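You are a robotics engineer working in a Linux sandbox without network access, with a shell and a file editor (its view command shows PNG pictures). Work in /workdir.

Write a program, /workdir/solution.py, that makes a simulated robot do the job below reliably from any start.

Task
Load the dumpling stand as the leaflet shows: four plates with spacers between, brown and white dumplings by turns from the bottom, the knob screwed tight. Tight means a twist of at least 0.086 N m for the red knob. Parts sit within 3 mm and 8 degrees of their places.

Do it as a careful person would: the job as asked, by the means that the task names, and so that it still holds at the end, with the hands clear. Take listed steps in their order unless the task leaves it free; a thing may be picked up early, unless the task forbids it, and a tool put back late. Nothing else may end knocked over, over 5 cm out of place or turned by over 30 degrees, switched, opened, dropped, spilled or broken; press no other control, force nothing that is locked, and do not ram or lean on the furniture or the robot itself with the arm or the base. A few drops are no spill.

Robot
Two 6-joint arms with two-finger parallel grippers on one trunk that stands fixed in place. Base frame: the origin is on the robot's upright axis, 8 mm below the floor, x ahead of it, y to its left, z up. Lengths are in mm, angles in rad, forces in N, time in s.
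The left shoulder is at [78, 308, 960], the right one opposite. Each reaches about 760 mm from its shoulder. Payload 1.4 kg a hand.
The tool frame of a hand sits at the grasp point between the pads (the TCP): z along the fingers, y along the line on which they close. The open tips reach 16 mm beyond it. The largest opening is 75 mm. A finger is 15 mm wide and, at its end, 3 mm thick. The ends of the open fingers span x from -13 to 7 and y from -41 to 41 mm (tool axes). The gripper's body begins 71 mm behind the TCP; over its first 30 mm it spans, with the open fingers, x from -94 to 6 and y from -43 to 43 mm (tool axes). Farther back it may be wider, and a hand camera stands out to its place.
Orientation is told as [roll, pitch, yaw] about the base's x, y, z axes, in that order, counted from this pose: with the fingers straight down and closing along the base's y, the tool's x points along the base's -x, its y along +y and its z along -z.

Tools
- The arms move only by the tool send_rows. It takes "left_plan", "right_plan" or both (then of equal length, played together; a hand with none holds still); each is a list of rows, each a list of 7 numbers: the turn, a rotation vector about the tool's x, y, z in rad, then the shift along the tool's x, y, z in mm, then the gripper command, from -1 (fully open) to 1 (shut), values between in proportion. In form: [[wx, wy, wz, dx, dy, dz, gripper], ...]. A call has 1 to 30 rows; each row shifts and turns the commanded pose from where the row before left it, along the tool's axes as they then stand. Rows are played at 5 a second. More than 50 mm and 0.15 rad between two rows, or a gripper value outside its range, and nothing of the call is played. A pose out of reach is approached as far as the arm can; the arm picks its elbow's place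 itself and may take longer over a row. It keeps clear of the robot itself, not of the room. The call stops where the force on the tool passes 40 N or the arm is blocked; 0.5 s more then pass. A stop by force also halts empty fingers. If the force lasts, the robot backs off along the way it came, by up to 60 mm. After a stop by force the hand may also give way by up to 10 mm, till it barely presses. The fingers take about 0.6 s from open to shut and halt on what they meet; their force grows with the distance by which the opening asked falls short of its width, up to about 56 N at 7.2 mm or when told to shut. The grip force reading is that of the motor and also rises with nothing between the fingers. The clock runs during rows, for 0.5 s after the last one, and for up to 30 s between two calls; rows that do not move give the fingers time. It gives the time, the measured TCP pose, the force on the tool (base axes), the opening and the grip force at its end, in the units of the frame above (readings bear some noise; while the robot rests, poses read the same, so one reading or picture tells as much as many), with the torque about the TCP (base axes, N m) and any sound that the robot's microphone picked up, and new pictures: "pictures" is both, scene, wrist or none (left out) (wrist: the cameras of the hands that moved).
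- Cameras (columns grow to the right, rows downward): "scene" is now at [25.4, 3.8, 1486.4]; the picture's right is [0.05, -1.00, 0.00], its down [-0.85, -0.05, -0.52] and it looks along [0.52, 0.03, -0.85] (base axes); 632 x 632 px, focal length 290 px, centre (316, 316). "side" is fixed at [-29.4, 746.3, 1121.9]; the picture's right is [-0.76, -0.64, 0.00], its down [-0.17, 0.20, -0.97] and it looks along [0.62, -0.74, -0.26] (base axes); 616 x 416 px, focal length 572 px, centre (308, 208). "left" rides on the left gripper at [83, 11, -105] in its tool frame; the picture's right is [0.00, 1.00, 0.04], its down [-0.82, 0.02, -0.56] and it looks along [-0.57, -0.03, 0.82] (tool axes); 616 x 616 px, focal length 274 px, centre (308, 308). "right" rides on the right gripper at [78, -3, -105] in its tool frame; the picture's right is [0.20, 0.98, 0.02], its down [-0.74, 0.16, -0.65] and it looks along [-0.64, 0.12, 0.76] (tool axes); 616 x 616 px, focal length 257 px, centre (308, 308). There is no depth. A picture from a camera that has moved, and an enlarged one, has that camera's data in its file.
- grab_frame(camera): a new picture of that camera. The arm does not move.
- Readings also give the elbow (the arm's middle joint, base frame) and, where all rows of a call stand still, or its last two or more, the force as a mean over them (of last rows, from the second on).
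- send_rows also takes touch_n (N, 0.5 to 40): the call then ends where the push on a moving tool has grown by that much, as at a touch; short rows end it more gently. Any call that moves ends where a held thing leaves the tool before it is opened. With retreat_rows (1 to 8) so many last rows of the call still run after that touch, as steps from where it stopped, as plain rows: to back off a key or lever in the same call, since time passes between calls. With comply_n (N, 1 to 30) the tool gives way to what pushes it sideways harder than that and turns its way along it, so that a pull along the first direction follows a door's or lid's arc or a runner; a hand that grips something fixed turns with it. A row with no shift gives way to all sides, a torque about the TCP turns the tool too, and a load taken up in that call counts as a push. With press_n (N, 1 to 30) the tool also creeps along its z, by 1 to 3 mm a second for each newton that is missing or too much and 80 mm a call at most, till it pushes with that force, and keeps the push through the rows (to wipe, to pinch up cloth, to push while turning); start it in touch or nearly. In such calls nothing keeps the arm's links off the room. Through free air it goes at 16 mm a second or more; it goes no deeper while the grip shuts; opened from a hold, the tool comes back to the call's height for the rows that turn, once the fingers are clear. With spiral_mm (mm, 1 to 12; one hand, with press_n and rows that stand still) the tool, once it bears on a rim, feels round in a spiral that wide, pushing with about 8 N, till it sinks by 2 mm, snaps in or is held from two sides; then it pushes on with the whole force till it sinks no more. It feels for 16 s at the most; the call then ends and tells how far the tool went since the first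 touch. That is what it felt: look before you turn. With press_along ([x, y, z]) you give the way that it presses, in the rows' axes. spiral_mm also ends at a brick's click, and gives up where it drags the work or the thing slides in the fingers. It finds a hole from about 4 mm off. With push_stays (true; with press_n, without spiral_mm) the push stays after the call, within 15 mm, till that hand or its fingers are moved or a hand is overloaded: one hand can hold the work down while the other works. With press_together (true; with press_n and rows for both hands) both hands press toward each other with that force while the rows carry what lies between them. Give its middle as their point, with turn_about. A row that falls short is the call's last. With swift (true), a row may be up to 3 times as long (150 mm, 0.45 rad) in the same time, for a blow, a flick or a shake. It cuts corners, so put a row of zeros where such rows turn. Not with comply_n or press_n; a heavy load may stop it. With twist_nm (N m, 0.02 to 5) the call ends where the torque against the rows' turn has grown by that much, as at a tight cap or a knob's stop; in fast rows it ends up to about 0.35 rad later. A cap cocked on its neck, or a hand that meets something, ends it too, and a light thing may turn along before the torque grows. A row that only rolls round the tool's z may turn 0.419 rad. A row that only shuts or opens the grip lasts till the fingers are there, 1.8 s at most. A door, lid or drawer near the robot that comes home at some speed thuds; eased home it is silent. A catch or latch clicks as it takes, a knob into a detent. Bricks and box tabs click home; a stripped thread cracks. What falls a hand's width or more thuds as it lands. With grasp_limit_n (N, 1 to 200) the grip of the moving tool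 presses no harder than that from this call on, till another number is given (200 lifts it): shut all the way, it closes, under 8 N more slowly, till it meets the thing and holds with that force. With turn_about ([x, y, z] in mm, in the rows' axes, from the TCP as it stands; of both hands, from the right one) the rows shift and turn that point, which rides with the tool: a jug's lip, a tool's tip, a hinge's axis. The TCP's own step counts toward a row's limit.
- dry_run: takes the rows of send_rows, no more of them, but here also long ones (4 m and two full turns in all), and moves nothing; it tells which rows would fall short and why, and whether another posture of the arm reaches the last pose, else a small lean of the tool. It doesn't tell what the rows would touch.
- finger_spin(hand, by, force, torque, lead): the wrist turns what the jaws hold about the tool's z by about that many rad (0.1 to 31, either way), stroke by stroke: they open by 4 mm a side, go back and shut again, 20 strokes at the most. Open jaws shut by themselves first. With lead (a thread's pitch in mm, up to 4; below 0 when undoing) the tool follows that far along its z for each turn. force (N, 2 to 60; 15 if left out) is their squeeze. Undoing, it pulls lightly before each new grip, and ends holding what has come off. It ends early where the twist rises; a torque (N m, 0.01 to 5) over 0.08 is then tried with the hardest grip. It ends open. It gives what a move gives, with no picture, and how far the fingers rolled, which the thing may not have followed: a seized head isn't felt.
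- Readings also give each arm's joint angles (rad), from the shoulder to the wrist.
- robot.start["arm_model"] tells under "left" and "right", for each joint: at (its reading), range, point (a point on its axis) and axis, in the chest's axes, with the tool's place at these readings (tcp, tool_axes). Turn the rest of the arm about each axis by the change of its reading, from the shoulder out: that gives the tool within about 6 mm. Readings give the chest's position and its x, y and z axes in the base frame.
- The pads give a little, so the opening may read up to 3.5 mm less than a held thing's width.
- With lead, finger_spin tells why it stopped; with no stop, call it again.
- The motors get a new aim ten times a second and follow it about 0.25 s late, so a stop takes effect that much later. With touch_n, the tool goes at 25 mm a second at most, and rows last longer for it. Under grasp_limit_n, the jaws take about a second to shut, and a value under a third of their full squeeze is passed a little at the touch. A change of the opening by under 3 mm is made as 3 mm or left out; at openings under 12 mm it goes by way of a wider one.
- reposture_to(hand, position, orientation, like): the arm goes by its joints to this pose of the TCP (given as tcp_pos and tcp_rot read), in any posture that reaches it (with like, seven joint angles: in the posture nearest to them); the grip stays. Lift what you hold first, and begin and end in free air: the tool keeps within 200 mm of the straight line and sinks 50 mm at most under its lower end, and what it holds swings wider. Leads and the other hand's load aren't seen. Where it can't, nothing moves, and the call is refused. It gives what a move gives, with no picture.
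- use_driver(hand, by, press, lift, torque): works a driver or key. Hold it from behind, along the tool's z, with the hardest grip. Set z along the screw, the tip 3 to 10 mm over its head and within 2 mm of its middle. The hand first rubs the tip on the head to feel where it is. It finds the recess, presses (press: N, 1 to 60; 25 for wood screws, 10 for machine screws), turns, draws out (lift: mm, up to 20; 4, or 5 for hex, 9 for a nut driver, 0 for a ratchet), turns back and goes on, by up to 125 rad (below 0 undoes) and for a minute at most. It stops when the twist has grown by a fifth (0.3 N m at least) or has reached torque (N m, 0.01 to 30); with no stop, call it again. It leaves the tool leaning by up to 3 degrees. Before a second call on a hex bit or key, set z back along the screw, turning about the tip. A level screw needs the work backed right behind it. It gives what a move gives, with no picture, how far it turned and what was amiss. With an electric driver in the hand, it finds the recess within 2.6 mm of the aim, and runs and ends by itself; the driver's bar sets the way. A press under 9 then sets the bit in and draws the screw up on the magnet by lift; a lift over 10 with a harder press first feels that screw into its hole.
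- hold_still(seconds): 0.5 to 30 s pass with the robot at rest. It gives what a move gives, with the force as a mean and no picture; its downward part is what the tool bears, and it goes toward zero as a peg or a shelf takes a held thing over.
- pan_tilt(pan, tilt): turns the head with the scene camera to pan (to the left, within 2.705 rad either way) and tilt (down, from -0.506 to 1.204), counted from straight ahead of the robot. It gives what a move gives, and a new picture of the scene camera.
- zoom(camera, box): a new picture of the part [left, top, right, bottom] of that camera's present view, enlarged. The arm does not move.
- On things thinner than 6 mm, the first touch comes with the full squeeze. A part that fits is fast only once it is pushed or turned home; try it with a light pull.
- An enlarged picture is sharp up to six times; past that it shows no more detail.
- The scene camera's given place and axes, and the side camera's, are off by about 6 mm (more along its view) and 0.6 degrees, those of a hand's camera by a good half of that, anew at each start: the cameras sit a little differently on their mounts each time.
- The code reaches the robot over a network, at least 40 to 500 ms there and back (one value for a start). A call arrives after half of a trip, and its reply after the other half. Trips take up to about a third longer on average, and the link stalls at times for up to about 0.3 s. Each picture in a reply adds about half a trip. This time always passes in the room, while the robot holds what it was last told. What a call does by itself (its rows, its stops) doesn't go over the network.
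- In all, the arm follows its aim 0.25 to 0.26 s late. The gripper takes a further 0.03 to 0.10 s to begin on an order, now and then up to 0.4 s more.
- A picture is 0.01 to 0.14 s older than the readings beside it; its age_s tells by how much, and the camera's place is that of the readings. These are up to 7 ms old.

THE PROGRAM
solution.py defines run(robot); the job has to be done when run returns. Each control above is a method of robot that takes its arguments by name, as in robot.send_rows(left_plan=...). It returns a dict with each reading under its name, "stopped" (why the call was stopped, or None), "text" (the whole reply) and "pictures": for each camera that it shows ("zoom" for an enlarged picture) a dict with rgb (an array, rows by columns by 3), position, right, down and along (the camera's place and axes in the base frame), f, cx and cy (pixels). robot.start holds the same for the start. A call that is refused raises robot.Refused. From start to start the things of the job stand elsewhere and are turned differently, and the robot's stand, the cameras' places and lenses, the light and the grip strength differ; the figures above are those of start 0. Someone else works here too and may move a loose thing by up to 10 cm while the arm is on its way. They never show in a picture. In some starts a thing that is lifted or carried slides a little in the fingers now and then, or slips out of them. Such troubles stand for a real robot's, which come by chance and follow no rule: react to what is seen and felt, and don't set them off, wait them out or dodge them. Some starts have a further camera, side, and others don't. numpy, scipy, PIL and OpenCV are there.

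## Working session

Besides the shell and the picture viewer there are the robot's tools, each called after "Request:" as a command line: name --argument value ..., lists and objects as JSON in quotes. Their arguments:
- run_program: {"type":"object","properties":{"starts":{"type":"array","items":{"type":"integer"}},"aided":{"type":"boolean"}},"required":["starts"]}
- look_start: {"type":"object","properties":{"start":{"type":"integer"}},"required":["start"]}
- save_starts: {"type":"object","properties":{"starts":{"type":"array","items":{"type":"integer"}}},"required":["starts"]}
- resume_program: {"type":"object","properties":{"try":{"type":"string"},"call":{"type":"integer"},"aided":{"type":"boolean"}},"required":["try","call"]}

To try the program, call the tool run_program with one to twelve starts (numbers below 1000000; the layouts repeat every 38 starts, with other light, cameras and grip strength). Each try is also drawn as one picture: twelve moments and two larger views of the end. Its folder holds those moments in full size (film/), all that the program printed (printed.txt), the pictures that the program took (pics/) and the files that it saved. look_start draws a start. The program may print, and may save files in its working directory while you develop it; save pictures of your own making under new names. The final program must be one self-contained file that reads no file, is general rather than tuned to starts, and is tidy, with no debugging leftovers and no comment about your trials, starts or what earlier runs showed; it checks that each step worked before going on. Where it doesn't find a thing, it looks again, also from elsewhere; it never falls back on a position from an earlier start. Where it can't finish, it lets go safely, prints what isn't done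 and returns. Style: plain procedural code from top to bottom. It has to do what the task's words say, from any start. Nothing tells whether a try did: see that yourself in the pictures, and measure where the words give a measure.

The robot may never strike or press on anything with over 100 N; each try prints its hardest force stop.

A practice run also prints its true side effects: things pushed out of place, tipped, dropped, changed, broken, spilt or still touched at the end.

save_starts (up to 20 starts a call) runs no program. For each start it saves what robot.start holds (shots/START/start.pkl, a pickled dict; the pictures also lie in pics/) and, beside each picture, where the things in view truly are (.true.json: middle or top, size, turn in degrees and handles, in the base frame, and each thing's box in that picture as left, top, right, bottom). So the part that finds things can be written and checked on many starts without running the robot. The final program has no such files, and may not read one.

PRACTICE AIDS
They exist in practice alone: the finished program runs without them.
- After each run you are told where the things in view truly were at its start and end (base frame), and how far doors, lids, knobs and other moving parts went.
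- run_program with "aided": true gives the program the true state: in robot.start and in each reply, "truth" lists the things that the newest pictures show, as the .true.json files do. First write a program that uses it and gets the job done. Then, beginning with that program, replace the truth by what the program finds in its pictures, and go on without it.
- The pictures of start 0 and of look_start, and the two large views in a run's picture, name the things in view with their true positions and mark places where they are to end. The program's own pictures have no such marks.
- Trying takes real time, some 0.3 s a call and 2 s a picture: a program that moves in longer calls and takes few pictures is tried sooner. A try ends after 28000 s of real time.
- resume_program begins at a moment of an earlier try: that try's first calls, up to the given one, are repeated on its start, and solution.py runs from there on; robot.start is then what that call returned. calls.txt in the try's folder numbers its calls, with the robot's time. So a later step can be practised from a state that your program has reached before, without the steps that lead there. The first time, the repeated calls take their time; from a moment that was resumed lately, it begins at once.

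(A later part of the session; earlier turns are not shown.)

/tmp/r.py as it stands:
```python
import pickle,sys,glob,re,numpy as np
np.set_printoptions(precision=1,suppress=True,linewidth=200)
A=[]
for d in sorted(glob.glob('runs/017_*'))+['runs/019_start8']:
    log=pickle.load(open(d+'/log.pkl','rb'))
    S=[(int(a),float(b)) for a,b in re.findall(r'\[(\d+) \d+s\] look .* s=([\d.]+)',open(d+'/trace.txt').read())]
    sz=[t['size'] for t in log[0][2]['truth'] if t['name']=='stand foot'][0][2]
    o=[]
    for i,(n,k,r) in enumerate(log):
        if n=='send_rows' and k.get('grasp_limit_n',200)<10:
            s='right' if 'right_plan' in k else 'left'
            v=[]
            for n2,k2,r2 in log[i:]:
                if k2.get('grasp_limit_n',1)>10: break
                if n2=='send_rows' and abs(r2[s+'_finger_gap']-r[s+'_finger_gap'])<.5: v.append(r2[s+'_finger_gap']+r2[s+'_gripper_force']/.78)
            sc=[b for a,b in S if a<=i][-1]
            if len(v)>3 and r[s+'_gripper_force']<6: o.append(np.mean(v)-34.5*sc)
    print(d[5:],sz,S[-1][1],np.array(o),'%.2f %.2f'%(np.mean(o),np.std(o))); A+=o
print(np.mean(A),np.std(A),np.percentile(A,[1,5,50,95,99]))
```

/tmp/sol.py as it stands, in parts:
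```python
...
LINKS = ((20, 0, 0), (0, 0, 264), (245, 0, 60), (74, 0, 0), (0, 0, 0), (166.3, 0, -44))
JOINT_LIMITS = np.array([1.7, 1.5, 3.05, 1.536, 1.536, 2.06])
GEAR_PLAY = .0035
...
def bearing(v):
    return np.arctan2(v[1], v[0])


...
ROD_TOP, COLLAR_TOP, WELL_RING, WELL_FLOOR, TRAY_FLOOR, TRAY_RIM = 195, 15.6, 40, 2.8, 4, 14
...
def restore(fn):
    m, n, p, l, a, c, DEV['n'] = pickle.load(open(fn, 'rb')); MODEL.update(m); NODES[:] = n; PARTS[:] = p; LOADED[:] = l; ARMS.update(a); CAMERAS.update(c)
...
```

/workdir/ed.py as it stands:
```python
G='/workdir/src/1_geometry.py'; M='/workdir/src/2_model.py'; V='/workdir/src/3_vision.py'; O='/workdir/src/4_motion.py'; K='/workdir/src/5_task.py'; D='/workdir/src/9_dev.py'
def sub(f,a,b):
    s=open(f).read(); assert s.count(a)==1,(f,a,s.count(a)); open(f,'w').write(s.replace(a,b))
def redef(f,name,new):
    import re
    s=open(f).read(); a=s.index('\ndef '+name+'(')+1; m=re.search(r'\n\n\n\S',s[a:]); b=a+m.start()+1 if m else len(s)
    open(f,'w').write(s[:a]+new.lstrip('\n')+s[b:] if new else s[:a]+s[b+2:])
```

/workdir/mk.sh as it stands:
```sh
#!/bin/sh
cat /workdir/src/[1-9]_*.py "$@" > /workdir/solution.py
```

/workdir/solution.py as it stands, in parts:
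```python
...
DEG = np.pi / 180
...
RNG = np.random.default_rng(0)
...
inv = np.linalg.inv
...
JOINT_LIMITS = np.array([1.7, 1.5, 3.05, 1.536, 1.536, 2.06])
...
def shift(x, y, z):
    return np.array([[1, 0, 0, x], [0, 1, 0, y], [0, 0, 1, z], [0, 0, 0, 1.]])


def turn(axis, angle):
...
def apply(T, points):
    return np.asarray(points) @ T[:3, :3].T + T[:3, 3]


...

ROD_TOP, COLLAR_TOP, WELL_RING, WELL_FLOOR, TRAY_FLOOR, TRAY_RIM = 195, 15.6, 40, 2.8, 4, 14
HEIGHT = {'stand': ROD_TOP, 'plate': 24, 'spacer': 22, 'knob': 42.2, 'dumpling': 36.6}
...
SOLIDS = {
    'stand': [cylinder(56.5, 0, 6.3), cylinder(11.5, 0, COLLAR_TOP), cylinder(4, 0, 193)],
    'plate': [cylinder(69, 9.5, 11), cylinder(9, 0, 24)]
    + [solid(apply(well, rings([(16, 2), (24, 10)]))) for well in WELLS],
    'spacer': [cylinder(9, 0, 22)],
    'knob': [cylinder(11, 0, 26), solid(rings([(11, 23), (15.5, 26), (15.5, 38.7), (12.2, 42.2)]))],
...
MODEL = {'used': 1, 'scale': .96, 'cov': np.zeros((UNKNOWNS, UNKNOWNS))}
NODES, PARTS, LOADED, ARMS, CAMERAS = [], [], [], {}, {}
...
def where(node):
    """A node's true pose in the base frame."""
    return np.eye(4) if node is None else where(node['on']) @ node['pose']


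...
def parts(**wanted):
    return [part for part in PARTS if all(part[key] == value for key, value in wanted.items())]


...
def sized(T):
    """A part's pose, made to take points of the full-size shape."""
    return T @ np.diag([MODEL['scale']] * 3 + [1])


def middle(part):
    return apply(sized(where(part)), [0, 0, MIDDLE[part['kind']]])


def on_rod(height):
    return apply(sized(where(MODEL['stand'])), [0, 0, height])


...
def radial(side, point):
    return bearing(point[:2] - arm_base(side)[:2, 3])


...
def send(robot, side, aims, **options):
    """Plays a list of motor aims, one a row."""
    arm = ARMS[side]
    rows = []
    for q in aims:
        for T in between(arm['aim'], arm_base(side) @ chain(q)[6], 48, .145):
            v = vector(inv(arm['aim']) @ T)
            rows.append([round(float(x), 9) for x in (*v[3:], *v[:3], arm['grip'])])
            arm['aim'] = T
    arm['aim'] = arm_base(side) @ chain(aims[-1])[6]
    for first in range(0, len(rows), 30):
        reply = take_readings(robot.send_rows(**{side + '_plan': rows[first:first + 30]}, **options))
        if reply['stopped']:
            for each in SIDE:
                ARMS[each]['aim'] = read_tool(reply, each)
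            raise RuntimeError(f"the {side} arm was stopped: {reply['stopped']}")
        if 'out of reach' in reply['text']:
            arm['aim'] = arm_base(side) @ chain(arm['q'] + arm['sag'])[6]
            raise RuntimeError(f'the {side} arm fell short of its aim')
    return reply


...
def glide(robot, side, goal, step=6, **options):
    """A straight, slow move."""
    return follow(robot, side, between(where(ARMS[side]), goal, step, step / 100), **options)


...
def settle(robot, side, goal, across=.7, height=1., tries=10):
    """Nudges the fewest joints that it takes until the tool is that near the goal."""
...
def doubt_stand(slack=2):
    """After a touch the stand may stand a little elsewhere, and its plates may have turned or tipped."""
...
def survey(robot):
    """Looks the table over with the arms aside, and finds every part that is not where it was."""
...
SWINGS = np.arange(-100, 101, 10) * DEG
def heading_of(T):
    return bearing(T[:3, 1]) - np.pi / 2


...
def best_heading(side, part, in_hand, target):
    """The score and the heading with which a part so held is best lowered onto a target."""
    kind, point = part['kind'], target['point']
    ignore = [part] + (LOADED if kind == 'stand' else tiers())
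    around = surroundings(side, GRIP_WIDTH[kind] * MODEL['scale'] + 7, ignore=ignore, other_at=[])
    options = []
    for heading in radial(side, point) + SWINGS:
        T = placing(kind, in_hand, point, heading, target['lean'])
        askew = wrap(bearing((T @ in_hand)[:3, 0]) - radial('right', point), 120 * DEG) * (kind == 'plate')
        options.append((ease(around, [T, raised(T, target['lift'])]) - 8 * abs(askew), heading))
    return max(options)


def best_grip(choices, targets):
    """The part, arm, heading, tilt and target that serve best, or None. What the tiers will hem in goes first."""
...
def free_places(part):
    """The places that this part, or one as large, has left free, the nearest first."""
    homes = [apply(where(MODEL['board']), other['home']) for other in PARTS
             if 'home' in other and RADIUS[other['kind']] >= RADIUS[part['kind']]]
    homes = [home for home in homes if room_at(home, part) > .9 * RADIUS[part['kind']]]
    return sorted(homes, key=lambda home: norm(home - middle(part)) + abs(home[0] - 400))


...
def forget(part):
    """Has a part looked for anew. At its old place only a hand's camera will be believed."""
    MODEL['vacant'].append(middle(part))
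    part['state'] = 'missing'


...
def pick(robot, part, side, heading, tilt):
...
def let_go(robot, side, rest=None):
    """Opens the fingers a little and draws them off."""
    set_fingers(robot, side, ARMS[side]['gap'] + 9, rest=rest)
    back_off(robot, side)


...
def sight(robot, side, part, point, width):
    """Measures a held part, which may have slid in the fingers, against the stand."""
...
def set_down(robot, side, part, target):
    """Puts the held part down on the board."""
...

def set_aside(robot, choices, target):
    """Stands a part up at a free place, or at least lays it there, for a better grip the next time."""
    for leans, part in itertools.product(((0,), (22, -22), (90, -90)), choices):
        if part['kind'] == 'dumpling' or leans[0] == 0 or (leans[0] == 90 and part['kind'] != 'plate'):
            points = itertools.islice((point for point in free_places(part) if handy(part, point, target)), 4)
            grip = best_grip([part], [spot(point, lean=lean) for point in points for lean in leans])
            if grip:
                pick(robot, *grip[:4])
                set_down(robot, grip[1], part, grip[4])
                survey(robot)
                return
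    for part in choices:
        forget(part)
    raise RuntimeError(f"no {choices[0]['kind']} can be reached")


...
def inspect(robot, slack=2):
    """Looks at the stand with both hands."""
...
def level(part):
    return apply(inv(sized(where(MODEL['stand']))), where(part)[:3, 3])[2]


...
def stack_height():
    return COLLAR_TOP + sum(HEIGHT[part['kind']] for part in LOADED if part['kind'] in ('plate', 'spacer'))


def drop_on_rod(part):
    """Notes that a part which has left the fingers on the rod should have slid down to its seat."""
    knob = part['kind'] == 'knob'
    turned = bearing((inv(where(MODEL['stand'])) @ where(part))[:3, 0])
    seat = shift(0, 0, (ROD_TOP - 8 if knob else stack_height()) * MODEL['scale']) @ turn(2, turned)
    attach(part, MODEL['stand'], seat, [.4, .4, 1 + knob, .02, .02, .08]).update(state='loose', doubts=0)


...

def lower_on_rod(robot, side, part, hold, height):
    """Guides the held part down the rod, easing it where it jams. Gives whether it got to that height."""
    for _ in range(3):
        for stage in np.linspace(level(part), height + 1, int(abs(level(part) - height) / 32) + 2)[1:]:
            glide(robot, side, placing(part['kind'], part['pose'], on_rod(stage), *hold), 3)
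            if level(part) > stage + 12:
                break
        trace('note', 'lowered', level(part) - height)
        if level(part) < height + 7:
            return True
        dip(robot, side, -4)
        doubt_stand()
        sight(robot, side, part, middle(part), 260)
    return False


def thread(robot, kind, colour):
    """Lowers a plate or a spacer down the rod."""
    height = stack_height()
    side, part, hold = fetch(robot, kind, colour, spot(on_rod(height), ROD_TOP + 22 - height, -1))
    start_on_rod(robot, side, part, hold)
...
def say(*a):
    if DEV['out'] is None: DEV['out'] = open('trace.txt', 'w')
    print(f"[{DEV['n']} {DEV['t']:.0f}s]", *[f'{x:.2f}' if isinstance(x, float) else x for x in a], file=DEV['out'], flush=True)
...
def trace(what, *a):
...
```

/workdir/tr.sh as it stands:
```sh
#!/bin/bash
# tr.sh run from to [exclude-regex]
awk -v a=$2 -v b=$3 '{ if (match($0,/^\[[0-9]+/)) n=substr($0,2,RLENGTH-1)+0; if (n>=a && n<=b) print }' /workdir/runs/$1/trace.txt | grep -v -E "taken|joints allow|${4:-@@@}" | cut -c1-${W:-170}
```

```bash
cd /workdir && cat > /tmp/e.py <<'EOF'
from ed import *
sub(G,"ROD_TOP, COLLAR_TOP, WELL_RING, WELL_FLOOR, TRAY_FLOOR, TRAY_RIM = 195, 15.6, 40, 2.8, 4, 14",
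      "ROD_TOP, THREAD_END, COLLAR_TOP, WELL_RING, WELL_FLOOR, TRAY_FLOOR, TRAY_RIM = 195, 177.5, 15.6, 40, 2.8, 4, 14")
sub(O,'''    """Plays a list of motor aims, one a row."""
    arm = ARMS[side]
    rows = []
''','''    """Plays a list of motor aims, one a row, within the joints' limits."""
    arm = ARMS[side]
    aims, rows = np.clip(aims, -JOINT_LIMITS, JOINT_LIMITS), []
''')
redef(K,'placing','''
def resting(kind, point, heading, lean):
    """The pose of a part that rests on a point, upright or with a lean toward the heading."""
    T = turn(2, heading) @ turn(1, lean)
    if abs(lean) > 10 * DEG:
        corners = apply(sized(T), np.vstack([body['corners'] for body in SOLIDS[kind]]))
        T = shift(*-corners[:, :2].mean(0), -corners[:, 2].min()) @ T
    return shift(*point) @ T


def placing(kind, in_hand, point, heading, lean):
    """The tool pose that brings a held part to rest in that way."""
    return resting(kind, point, heading, lean) @ turn(2, -heading_of(inv(in_hand))) @ inv(in_hand)
''')
redef(K,'spot','''
def spot(point, lift=35, lean=0, headings=()):
    """A target: the point on which a part is to rest, from how high it comes down, how far it leans and which way."""
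    return {'point': point, 'lift': lift, 'lean': lean * DEG, 'headings': headings}
''')
sub(K,"    for heading in radial(side, point) + SWINGS:\n        T = placing","    for heading in target['headings'] or radial(side, point) + SWINGS:\n        T = placing")
redef(K,'handy','''
def handy(part, T, target):
    """Whether the part could be brought to the target if it had that pose."""
    pose = part['pose']
    part['pose'] = inv(where(part['on'])) @ T
    grip = best_grip([part], [target])
    part['pose'] = pose
    return bool(grip)


def stopover(choices, target):
    """A grip that stands a part up at a free place, or else lays it there, to go on to the target. Or None."""
    kind, detours = choices[0]['kind'], []
    for leans, part in itertools.product([[0]] + [[22, -22]] * (kind == 'dumpling'), choices):
        for point in free_places(part):
            grip = best_grip([part], [spot(point, lean=lean) for lean in leans])
            if grip and handy(part, shift(*point), target):
                return grip
    for part in choices * (kind != 'plate'):
        for point, heading in itertools.product(free_places(part)[:6], np.arange(0, 360, 30) * DEG):
            grip = best_grip([part], [spot(point, 35, 90, [heading]), spot(point, 35, -90, [heading + np.pi])])
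            if grip and handy(part, resting(kind, point, heading, 90 * DEG), target):
                return grip
            detours += [grip] if grip else []
    return detours[RNG.integers(len(detours))] if detours else None
''')
redef(K,'set_aside','''
def set_aside(robot, choices, target):
    """Moves one of the parts to where it can be gripped better."""
    grip = stopover(choices, target)
    if not grip:
        for part in choices:
            forget(part)
        raise RuntimeError(f"no {choices[0]['kind']} can be reached")
    pick(robot, *grip[:4])
    set_down(robot, grip[1], grip[0], grip[4])
    survey(robot)
''')
redef(K,'lower_on_rod','''
def lower_on_rod(robot, side, part, hold, height):
    """Guides the held part down the rod, lifting and centring it where it catches. Gives whether it got there."""
    def goal(at):
        return placing(part['kind'], part['pose'], on_rod(at), *hold)

    for _ in range(5):
        first = max(min(level(part), THREAD_END) - 12, height + 1)
        for stage in np.linspace(first, height + 1, int((first - height) / 32) + 2):
            glide(robot, side, goal(stage), 3)
            if level(part) > min(stage + 12, THREAD_END - 3):
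                break
        trace('note', 'lowered', level(part) - height, 'CAUGHT' * bool(level(part) > height + 7), level(part))
        if level(part) < height + 7:
            return True
        settle(robot, side, goal(level(part) + 5), .9, 2)
        doubt_stand()
        sight(robot, side, part, middle(part), 260)
    return False
''')
EOF
PYTHONPATH=. python3 /tmp/e.py
cat > /tmp/x_jam.py <<'EOF'
def load(robot):
    part = parts(state='held')[0]; side = part['side']; hold = MODEL['hold']; height = stack_height()
    settle(robot, side, placing(part['kind'], part['pose'], on_rod(level(part) + 5), *hold), .9, 2)
    doubt_stand()
    sight(robot, side, part, middle(part), 260)
    say('RESULT', lower_on_rod(robot, side, part, hold, height))
    drop_on_rod(part)
    let_go(robot, side)
    inspect(robot)
EOF
echo "RESUME='/workdir/runs/054_start60/r0270.pkl'" > /tmp/r.py; ./mk.sh /tmp/x_jam.py /tmp/r.py; python3 -m py_compile solution.py
python3 - <<'EOF'
import pickle
l=pickle.load(open('/workdir/runs/054_start60/log.pkl','rb'))
for j in l[0][2]['arm_model']['right']['joints'] if 'joints' in l[0][2]['arm_model']['right'] else []: print(j['range'])
print(l[0][2]['arm_model']['right'].keys())
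EOF
```

```text
dict_keys(['at', 'range', 'point', 'axis', 'slides', 'tcp', 'tool_axes'])
```

Request:
resume_program --try "054_start60" --call 270 --aided true

```text
start 60: the program ran to its end; ended at 478 s after 23 calls; force stops 0; side effects: none; picture: runs/056_start60/film.png
truly, at the start (base frame, mm): stand foot middle [583.0, 80.0, 840.0], turned 164.0 degrees; steamer plate middle [580.0, 253.0, 755.0], turned 69.0 degrees; brown dumpling middle [589.0, -260.0, 765.0], turned -121.0 degrees; brown dumpling middle [530.0, -259.0, 765.0], turned 179.0 degrees; brown dumpling middle [448.0, -270.0, 765.0], turned 147.0 degrees; black spacer middle [433.0, 141.0, 754.0], turned -104.0 degrees; steamer plate middle [585.0, 413.0, 755.0], turned 95.0 degrees; white dumpling middle [580.0, -140.0, 765.0], turned 126.0 degrees; white dumpling middle [528.0, -121.0, 765.0], turned 56.0 degrees; white dumpling middle [457.0, -141.0, 765.0], turned -135.0 degrees; black spacer middle [446.0, 89.0, 754.0], turned -19.0 degrees; steamer plate middle [424.0, 249.0, 755.0], turned -26.0 degrees; brown dumpling middle [591.0, -210.0, 765.0], turned -71.0 degrees; brown dumpling middle [514.0, -204.0, 765.0], turned -114.0 degrees; brown dumpling middle [462.0, -192.0, 765.0], turned -11.0 degrees; black spacer middle [430.0, 17.0, 754.0], turned -110.0 degrees
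truly, at the end (base frame, mm): stand foot middle [584.0, 76.0, 840.0], turned 169.0 degrees; steamer plate middle [580.0, 253.0, 755.0], turned 69.0 degrees; brown dumpling middle [589.0, -260.0, 765.0], turned -121.0 degrees; brown dumpling middle [593.0, 36.0, 782.0], turned -128.0 degrees; brown dumpling middle [614.0, 104.0, 782.0], turned 47.0 degrees; black spacer middle [585.0, 77.0, 795.0], turned -152.0 degrees; steamer plate middle [585.0, 413.0, 755.0], turned 95.0 degrees; white dumpling middle [580.0, -140.0, 765.0], turned 126.0 degrees; white dumpling middle [528.0, -121.0, 765.0], turned 56.0 degrees; white dumpling middle [457.0, -141.0, 765.0], turned -135.0 degrees; black spacer middle [446.0, 89.0, 754.0], turned -19.0 degrees; steamer plate middle [424.0, 249.0, 755.0], turned -26.0 degrees; brown dumpling middle [591.0, -210.0, 765.0], turned -71.0 degrees; brown dumpling middle [547.0, 87.0, 782.0], turned -90.0 degrees; brown dumpling middle [462.0, -192.0, 765.0], turned -11.0 degrees; black spacer middle [430.0, 17.0, 754.0], turned -110.0 degrees
```

```bash
cd /workdir && W=170 ./tr.sh 056_start60 0 300 "TRUTH (brown|white|steamer)|axis|cand|look" | head -36; echo "RESUME='/workdir/runs/054_start63/r0340.pkl'" > /tmp/r.py; ./mk.sh /tmp/x_jam.py /tmp/r.py; python3 - <<'EOF'
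import pickle
l=pickle.load(open('/workdir/runs/054_start60/log.pkl','rb'))
print(l[0][2]['arm_model']['right']['range'])
EOF
```

```text
[271 432s] TRUTH stand foot (583.0, 76.0, 840.0, 1, 169.0)
[271 432s] TRUTH black spacer (582.0, 77.0, 931.0, 3, -82.0)
[271 432s]   drive left 1 [ 0 -1 -1  1  1 -1] [  0.   -8.4 -11.5  28.4   9.5   9.7] F [2.4, -1.2, -2.0] gap 16.70
[272 433s] TRUTH stand foot (584.0, 76.0, 840.0, 0, 169.0)
[272 433s] TRUTH black spacer (584.0, 77.0, 933.0, 3, -82.0)
[272 433s]   drive left 1 [ 0 -1  0  1  1  1] [ 0.  -7.5 -0.  14.4  6.9  7.7] F [2.0, -1.4, -0.3] gap 16.70
[273 434s] TRUTH black spacer (584.0, 77.0, 936.0, 2, -82.0)
[273 434s]   drive left 1 [ 0 -1  0  1  1  1] [-0.  -1.8  0.  12.1  5.2 -2.3] F [2.6, -2.2, -0.8] gap 16.70
[274 436s]   drive left 1 [ 0  0  0  1  1 -1] [ 0.  -0.  -0.  13.4  7.2  4.5] F [1.4, -0.4, -1.1] gap 16.70
[275 437s] TRUTH stand foot (584.0, 77.0, 840.0, 1, 169.0)
[275 437s] TRUTH black spacer (583.0, 78.0, 936.0, 3, -82.0)
[275 437s]   drive left 1 [ 0  0 -1  1  1  0] [-0.   0.  -3.3 11.3  5.  -0. ] F [-0.3, -0.8, -1.1] gap 16.70
[276 438s] TRUTH black spacer (583.0, 79.0, 936.0, 3, -82.0)
[276 438s]   drive left 1 [0 0 0 1 1 0] [ 0.  -0.   0.   2.9  0.4  0. ] F [0.9, -1.4, -1.2] gap 16.70
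[276 438s]  settle  left 6 [-0.54  0.53 -0.82]
[279 441s] TRUTH black spacer (585.0, 77.0, 925.0, 2, -82.0)
[279 441s]   drive left 6 [ 0  1  1 -1 -1  1] [ 0.   3.3  8.  -4.8 -1.9 -1.9] F [0.7, -0.2, 0.8] gap 16.70
[280 444s] TRUTH black spacer (584.0, 77.0, 891.0, 3, -82.0)
[280 444s]   drive left 12 [ 1  1  1 -1 -1 -1] [ 4.7  2.2  0.1  2.5  4.6 -0.6] F [-1.0, -0.7, 1.2] gap 16.70
[281 447s] TRUTH black spacer (584.0, 77.0, 860.0, 2, -82.0)
[281 447s]   drive left 11 [-1  1  1 -1  1 -1] [ 3.7  1.4 -2.6  9.1 -8.1  1.1] F [1.4, -0.6, 0.4] gap 16.70
[282 451s] TRUTH black spacer (584.0, 77.0, 829.0, 3, -82.0)
[282 451s]   drive left 11 [ 1  1  1 -1 -1  1] [ 3.   6.3 -6.6  9.6  8.5 -3.2] F [0.4, -1.5, -0.2] gap 16.70
[283 454s] TRUTH black spacer (584.0, 77.0, 797.0, 3, -82.0)
[283 454s]   drive left 12 [ 1  1  1 -1  1 -1] [ 0.9  1.  -5.6 11.7  7.2  1.7] F [1.0, -1.9, 1.2] gap 16.70
[283 454s] NOTE lowered 1.66  41.26
[283 454s] RESULT True
[285 457s] TRUTH black spacer (584.0, 77.0, 795.0, 0, -82.0)
[286 460s] TRUTH black spacer (585.0, 77.0, 795.0, 0, -152.0)
[286 460s]   drive left 10 [-1 -1  1  1  1 -1] [ -5.9  -2.8  -1.9 -29.8 -20.4 -13.1] F [1.3, 0.3, -1.1] gap 25.50
[287 463s]   drive left 14 [ 1  1 -1  1 -1  1] [ -3.6  -2.5  -2.6 -29.3 -21.5  -5.7] F [-1.4, -0.3, -1.1] gap 74.80
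[292 471s]   drive left 20 [ 1  1 -1  1  1 -1] [ -2.1 -11.    9.  -31.4 -17.9  -2.9] F [0.0, -1.6, -1.4] gap 74.80
[293 478s]   drive right 28 [-1  1 -1  1 -1 -1] [  1.6 -14.2  14.1  -5.3  -4.2   6.9] F [-0.2, 0.0, -1.3] gap 75.10
[293 478s] END 4 cpu 1.14
[[-2.58309, 3.01942], [-1.53589, 2.05949], [0.0, 0.0], [0.03491, 3.05433], [-1.53589, 1.53589], [0.03491, 3.10669], [-2.05949, 2.05949]]
```

Request:
resume_program --try "054_start63" --call 340 --aided true

```text
start 63: the program ran to its end; ended at 672 s after 19 calls; force stops 0; side effects: none; picture: runs/057_start63/film.png
truly, at the start (base frame, mm): stand foot middle [478.0, -217.0, 848.0], turned 70.0 degrees; steamer plate middle [507.0, -14.0, 764.0], turned -71.0 degrees; brown dumpling middle [376.0, -558.0, 775.0], turned -75.0 degrees; brown dumpling middle [300.0, -530.0, 775.0], turned 47.0 degrees; brown dumpling middle [248.0, -515.0, 775.0], turned 74.0 degrees; black spacer middle [321.0, -113.0, 763.0], turned -152.0 degrees; steamer plate middle [540.0, 143.0, 764.0], turned 95.0 degrees; white dumpling middle [415.0, -419.0, 775.0], turned -38.0 degrees; white dumpling middle [348.0, -404.0, 775.0], turned 116.0 degrees; white dumpling middle [264.0, -388.0, 775.0], turned -72.0 degrees; black spacer middle [323.0, -153.0, 763.0], turned -161.0 degrees; steamer plate middle [357.0, 2.0, 764.0], turned -70.0 degrees; brown dumpling middle [379.0, -499.0, 775.0], turned -131.0 degrees; brown dumpling middle [317.0, -479.0, 775.0], turned 141.0 degrees; brown dumpling middle [245.0, -466.0, 775.0], turned 110.0 degrees; black spacer middle [294.0, -229.0, 763.0], turned -44.0 degrees
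truly, at the end (base frame, mm): stand foot middle [482.0, -217.0, 848.0], turned 66.0 degrees; steamer plate middle [507.0, -14.0, 764.0], turned -71.0 degrees; brown dumpling middle [520.0, -210.0, 791.0], turned -140.0 degrees; brown dumpling middle [300.0, -530.0, 775.0], turned 47.0 degrees; brown dumpling middle [248.0, -515.0, 775.0], turned 74.0 degrees; black spacer middle [482.0, -217.0, 804.0], turned -146.0 degrees; steamer plate middle [481.0, -217.0, 827.0], turned 105.0 degrees; white dumpling middle [415.0, -419.0, 775.0], turned -38.0 degrees; white dumpling middle [348.0, -404.0, 775.0], turned 116.0 degrees; white dumpling middle [264.0, -388.0, 775.0], turned -72.0 degrees; black spacer middle [323.0, -153.0, 763.0], turned -161.0 degrees; steamer plate middle [357.0, 2.0, 764.0], turned -70.0 degrees; brown dumpling middle [456.0, -187.0, 791.0], turned -134.0 degrees; brown dumpling middle [468.0, -255.0, 791.0], turned -99.0 degrees; brown dumpling middle [245.0, -466.0, 775.0], turned 110.0 degrees; black spacer middle [294.0, -229.0, 763.0], turned -44.0 degrees
```

```bash
cd /workdir; W=170 ./tr.sh 057_start63 0 400 "TRUTH (brown|white|black)|axis|cand|look" | head -36; diff -rq src src_v7
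```

```text
[341 630s] TRUTH stand foot (482.0, -217.0, 848.0, 0, 66.0)
[341 630s] TRUTH steamer plate (481.0, -217.0, 941.0, 1, 105.0)
[341 630s]   drive left 1 [ 0  1 -1  1 -1  0] [-9.5 -6.  -2.   2.   9.1  0. ] F [-2.4, 3.3, -1.4] gap 17.50
[342 631s] TRUTH steamer plate (481.0, -216.0, 940.0, 1, 105.0)
[342 631s]   drive left 1 [ 0 -1  0  0  0  1] [ 0.  -6.3  8.8 -0.  -0.  -0.4] F [2.9, -2.9, -0.7] gap 17.50
[342 631s]  settle  left 2 [ 0.03 -0.32  2.6 ]
[345 635s] TRUTH steamer plate (481.0, -216.0, 928.0, 1, 105.0)
[345 635s]   drive left 5 [-1 -1  1 -1  1 -1] [ 1.2 -1.   4.8 -6.3 -2.6 -0.1] F [2.3, -2.9, -0.1] gap 17.50
[346 638s] TRUTH steamer plate (481.0, -216.0, 902.0, 1, 105.0)
[346 638s]   drive left 9 [ 1  1  1 -1 -1 -1] [  1.1   2.3 -12.    9.2   4.1  -0.6] F [1.5, -1.4, -0.6] gap 17.50
[347 641s] TRUTH steamer plate (481.0, -216.0, 882.0, 2, 105.0)
[347 641s]   drive left 8 [-1  1  1 -1  1 -1] [-0.2  8.3 -7.7  3.1 -1.  -0.9] F [-0.1, 0.4, -0.5] gap 17.50
[348 644s] TRUTH steamer plate (482.0, -216.0, 855.0, 1, 105.0)
[348 644s]   drive left 10 [ 1  1  1 -1 -1 -1] [ 1.9  4.8 -7.3  2.7 -0.4  0.5] F [0.0, -1.7, 0.5] gap 17.50
[349 647s] TRUTH steamer plate (481.0, -217.0, 830.0, 1, 105.0)
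[349 647s]   drive left 9 [-1  1  1 -1  0  0] [ 0.7  5.3 -7.8  4.4 -0.  -0. ] F [0.3, 0.1, 0.6] gap 17.50
[349 647s] NOTE lowered 1.99  63.59
[349 647s] RESULT True
[351 650s] TRUTH steamer plate (481.0, -217.0, 827.0, 0, 105.0)
[352 653s]   drive left 10 [-1 -1  1 -1  1 -1] [ 0.1  3.4 16.7  4.2  0.6 -1.2] F [1.8, -1.9, -0.1] gap 26.50
[353 657s]   drive left 13 [ 1  1 -1  1 -1  1] [-2.8  0.1 -6.2 15.5 -3.5 -3.5] F [-2.6, 1.1, -0.8] gap 75.00
[358 667s]   drive left 28 [ 1  1 -1  1  1  1] [ 0.9 -4.9 -4.5 12.   3.8 -3.9] F [0.0, -0.8, -1.0] gap 75.00
[359 672s]   drive right 18 [-1  1 -1  1 -1  1] [ 0.2 -4.3 -1.4  1.7 -1.5  2.1] F [-0.3, 0.5, -1.3] gap 75.00
[359 672s] END 5 cpu 0.95
Files src/1_geometry.py and src_v7/1_geometry.py differ
Files src/4_motion.py and src_v7/4_motion.py differ
Files src/5_task.py and src_v7/5_task.py differ
```

```bash
cd /workdir && cat > /tmp/e.py <<'EOF'
from ed import *
sub(K,"settle(robot, side, goal(level(part) + 5), .9, 2)","settle(robot, side, goal(level(part) + 5), .9, 2, 4)")
sub(G,"JOINT_LIMITS = np.array([1.7, 1.5, 3.05, 1.536, 1.536, 2.06])","JOINT_LIMITS = np.array([1.7, 1.5, 3.05, 1.535, 1.535, 2.058])")
EOF
PYTHONPATH=. python3 /tmp/e.py; ./mk.sh; cp solution.py /tmp/sol.py; cd /tmp; cat > /tmp/t.py <<'EOF'
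import sol,time
from sol import *
sol.trace=lambda *a:None
for c in (1267,1411,1569):
    restore(f'/workdir/runs/054_start25/c{c}.pkl'); t=time.time()
    k=parts(kind='knob'); g=stopover(k,spot(on_rod(ROD_TOP-8)))
    print(c, middle(k[0]), bearing(where(k[0])[:3,2])/DEG, g and (g[1],np.degrees(g[2:4]),g[4]), time.time()-t)
EOF
python3 /tmp/t.py
```

```text
1267 [ 259.23 -169.32  767.02] 102.6974722705948 ('right', array([282.7, -25. ]), {'point': array([ 259.16, -169.02,  753.22]), 'lift': 35, 'lean': -1.5707963267948966, 'headings': [np.float64(4.71238898038469)]}) 0.8201162815093994
1411 [ 368.14 -340.21  768.24] 173.52362855504077 ('right', array([353.52, -25.  ]), {'point': array([ 362.45, -338.81,  757.27]), 'lift': 35, 'lean': -1.5707963267948966, 'headings': [np.float64(5.235987755982988)]}) 1.3205764293670654
1569 [ 367.06 -340.41  768.21] 174.07205468277118 ('right', array([354.07,  -5.  ]), {'point': array([ 362.45, -338.81,  757.31]), 'lift': 35, 'lean': -1.5707963267948966, 'headings': [np.float64(5.235987755982988)]}) 1.329252004623413
```

```bash
cd /workdir && cat > /tmp/e.py <<'EOF'
from ed import *
sub(K,"""        for point, heading in itertools.product(free_places(part)[:6], np.arange(0, 360, 30) * DEG):""",
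      """        for point, heading in itertools.product(free_places(part)[:6], RNG.permutation(18) * 20 * DEG):""")
sub(K,"""            if grip and handy(part, resting(kind, point, heading, 90 * DEG), target):
""","""            poses = [resting(kind, point, heading + rolled * DEG, 90 * DEG) for rolled in (-15, 0, 15)]
            if grip and all(handy(part, T, target) for T in poses):
""")
EOF
PYTHONPATH=. python3 /tmp/e.py; ./mk.sh; cp solution.py /tmp/sol.py; (cd /tmp; python3 /tmp/t.py); echo "RESUME='/workdir/runs/054_start25/c1267.pkl'" > /tmp/r.py; ./mk.sh /tmp/r.py
```

```text
1267 [ 259.23 -169.32  767.02] 102.6974722705948 ('right', array([282.7, -25. ]), {'point': array([ 362.45, -338.81,  757.22]), 'lift': 35, 'lean': -1.5707963267948966, 'headings': [np.float64(8.028514559173916)]}) 2.2636475563049316
1411 [ 368.14 -340.21  768.24] 173.52362855504077 ('right', array([353.52,  -5.  ]), {'point': array([ 362.45, -338.81,  757.27]), 'lift': 35, 'lean': -1.5707963267948966, 'headings': [np.float64(7.330382858376184)]}) 1.4090843200683594
1569 [ 367.06 -340.41  768.21] 174.07205468277118 ('right', array([354.07, -25.  ]), {'point': array([ 362.45, -338.81,  757.31]), 'lift': 35, 'lean': -1.5707963267948966, 'headings': [np.float64(8.377580409572783)]}) 1.7906494140625
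```

Request:
resume_program --try "054_start25" --call 1267 --aided true

```text
start 25: the program ran to its end; ended at 2397 s after 341 calls; force stops 0; side effects: none; picture: runs/058_start25/film.png
truly, at the start (base frame, mm): stand foot middle [478.0, -217.0, 848.0], turned 70.0 degrees; steamer plate middle [507.0, -14.0, 764.0], turned -71.0 degrees; brown dumpling middle [376.0, -558.0, 775.0], turned -75.0 degrees; brown dumpling middle [300.0, -530.0, 775.0], turned 47.0 degrees; brown dumpling middle [248.0, -515.0, 775.0], turned 74.0 degrees; black spacer middle [321.0, -113.0, 763.0], turned -152.0 degrees; steamer plate middle [540.0, 143.0, 764.0], turned 95.0 degrees; white dumpling middle [415.0, -419.0, 775.0], turned -38.0 degrees; white dumpling middle [348.0, -404.0, 775.0], turned 116.0 degrees; white dumpling middle [264.0, -388.0, 775.0], turned -72.0 degrees; black spacer middle [323.0, -153.0, 763.0], turned -161.0 degrees; steamer plate middle [357.0, 2.0, 764.0], turned -70.0 degrees; brown dumpling middle [379.0, -499.0, 775.0], turned -131.0 degrees; brown dumpling middle [317.0, -479.0, 775.0], turned 141.0 degrees; brown dumpling middle [245.0, -466.0, 775.0], turned 110.0 degrees; black spacer middle [294.0, -229.0, 763.0], turned -44.0 degrees
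truly, at the end (base frame, mm): stand foot middle [472.0, -209.0, 848.0], turned 51.0 degrees; steamer plate middle [472.0, -210.0, 917.0], turned 83.0 degrees; brown dumpling middle [510.0, -215.0, 791.0], turned -162.0 degrees; brown dumpling middle [511.0, -212.0, 881.0], turned -5.0 degrees; brown dumpling middle [449.0, -240.0, 881.0], turned -39.0 degrees; black spacer middle [473.0, -209.0, 804.0], turned -167.0 degrees; steamer plate middle [472.0, -210.0, 782.0], turned -39.0 degrees; white dumpling middle [459.0, -172.0, 836.0], turned -96.0 degrees; white dumpling middle [511.0, -214.0, 926.0], turned 23.0 degrees; white dumpling middle [448.0, -241.0, 926.0], turned 29.0 degrees; black spacer middle [473.0, -209.0, 849.0], turned 69.0 degrees; steamer plate middle [473.0, -209.0, 872.0], turned -155.0 degrees; brown dumpling middle [458.0, -173.0, 791.0], turned -152.0 degrees; brown dumpling middle [448.0, -241.0, 791.0], turned -125.0 degrees; brown dumpling middle [458.0, -173.0, 881.0], turned -168.0 degrees; black spacer middle [473.0, -209.0, 894.0], turned -125.0 degrees
```

```bash
cd /workdir && W=170 ./tr.sh 058_start25 0 1900 "drive|look|settle|axis|seek|cand|PLAN|knob turned|gap|TRUTH|STEP 20|final" | head -30; ./kn.sh 058; cat kn.sh
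```

```text
[1267 1802s] STEP 19 knob red []
[1299 1864s] FOUND kn17 0.59 [ 359. -332.  768.] lean 79.15 1.00
[1313 1897s] NOTE hold 15.25 [10.96  0.  ] tilt 54.43
[1321 1910s] NOTE dip -9.95 [0.24 0.36]
[1327 1918s] NOTE placed True [  0.17  -0.08 182.09] 185.63 0.27
[1327 1918s] NOTE strokes right 50.00 [ 75.91 -54.09]
[1608 2397s] END 20 cpu 54.54
058_start25: -0/178.5/0.0/0.05  0/178.4/0.0/0.04  0/178.4/0.1/0.03  0/178.4/0.2/0.03  0/178.3/0.2/-0.02  0/178.4/0.1/0.07  4/178.3/0.1/0.14  3/178.3/0.2/0.13  || 4/178.2/0.0/0.21  9/178.3/0.1/0.4  
#!/bin/bash
for d in /workdir/runs/$1*; do echo "$(basename $d): $(grep -E 'knob turned|STEP 20 [0-9]' $d/trace.txt | tail -${2:-11} | awk '/STEP/{printf "|| "; next} {gsub(/[\]\[,]/,""); printf "%.0f/%.1f/%.1f/%s  ", $8,$10,$12,$16}')"; done
```

```bash
cd /workdir && python3 - <<'EOF'
import pickle,glob,collections,json
res=collections.defaultdict(set)
for f in glob.glob('runs/0[2-5]*/log.pkl'):
    try: l=pickle.load(open(f,'rb'))
    except Exception: continue
    r=l[0][2]
    if r.get('time_s')==0 and r.get('truth'):
        res[' '.join(t['name'][:2] for t in r['truth'])].add(int(f.split('start')[1].split('/')[0]))
for k,v in res.items(): print(k,sorted(v))
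EOF
ls shots 2>/dev/null | tr '\n' ' '
```

```text
st st br br br bl st wh wh wh bl st br br br bl [0, 1, 2, 3, 4, 5, 6, 7, 8, 9, 10, 11, 12, 13, 14, 15, 16, 17, 18, 19, 20, 21, 22, 23, 24, 25, 26, 27, 38, 39, 40, 41, 42, 43, 44, 45, 47, 49, 51, 53, 54, 55, 56, 58, 59, 60, 61, 62, 63, 64, 65, 83, 88, 92]
0 1 10 11 12 13 14 15 16 17 18 19 2 3 4 5 6 7 8 9 
```

```bash
cd /workdir && ./mk.sh && python3 -m py_compile solution.py && cp -r src src_v8
```

```text
(no output)
```

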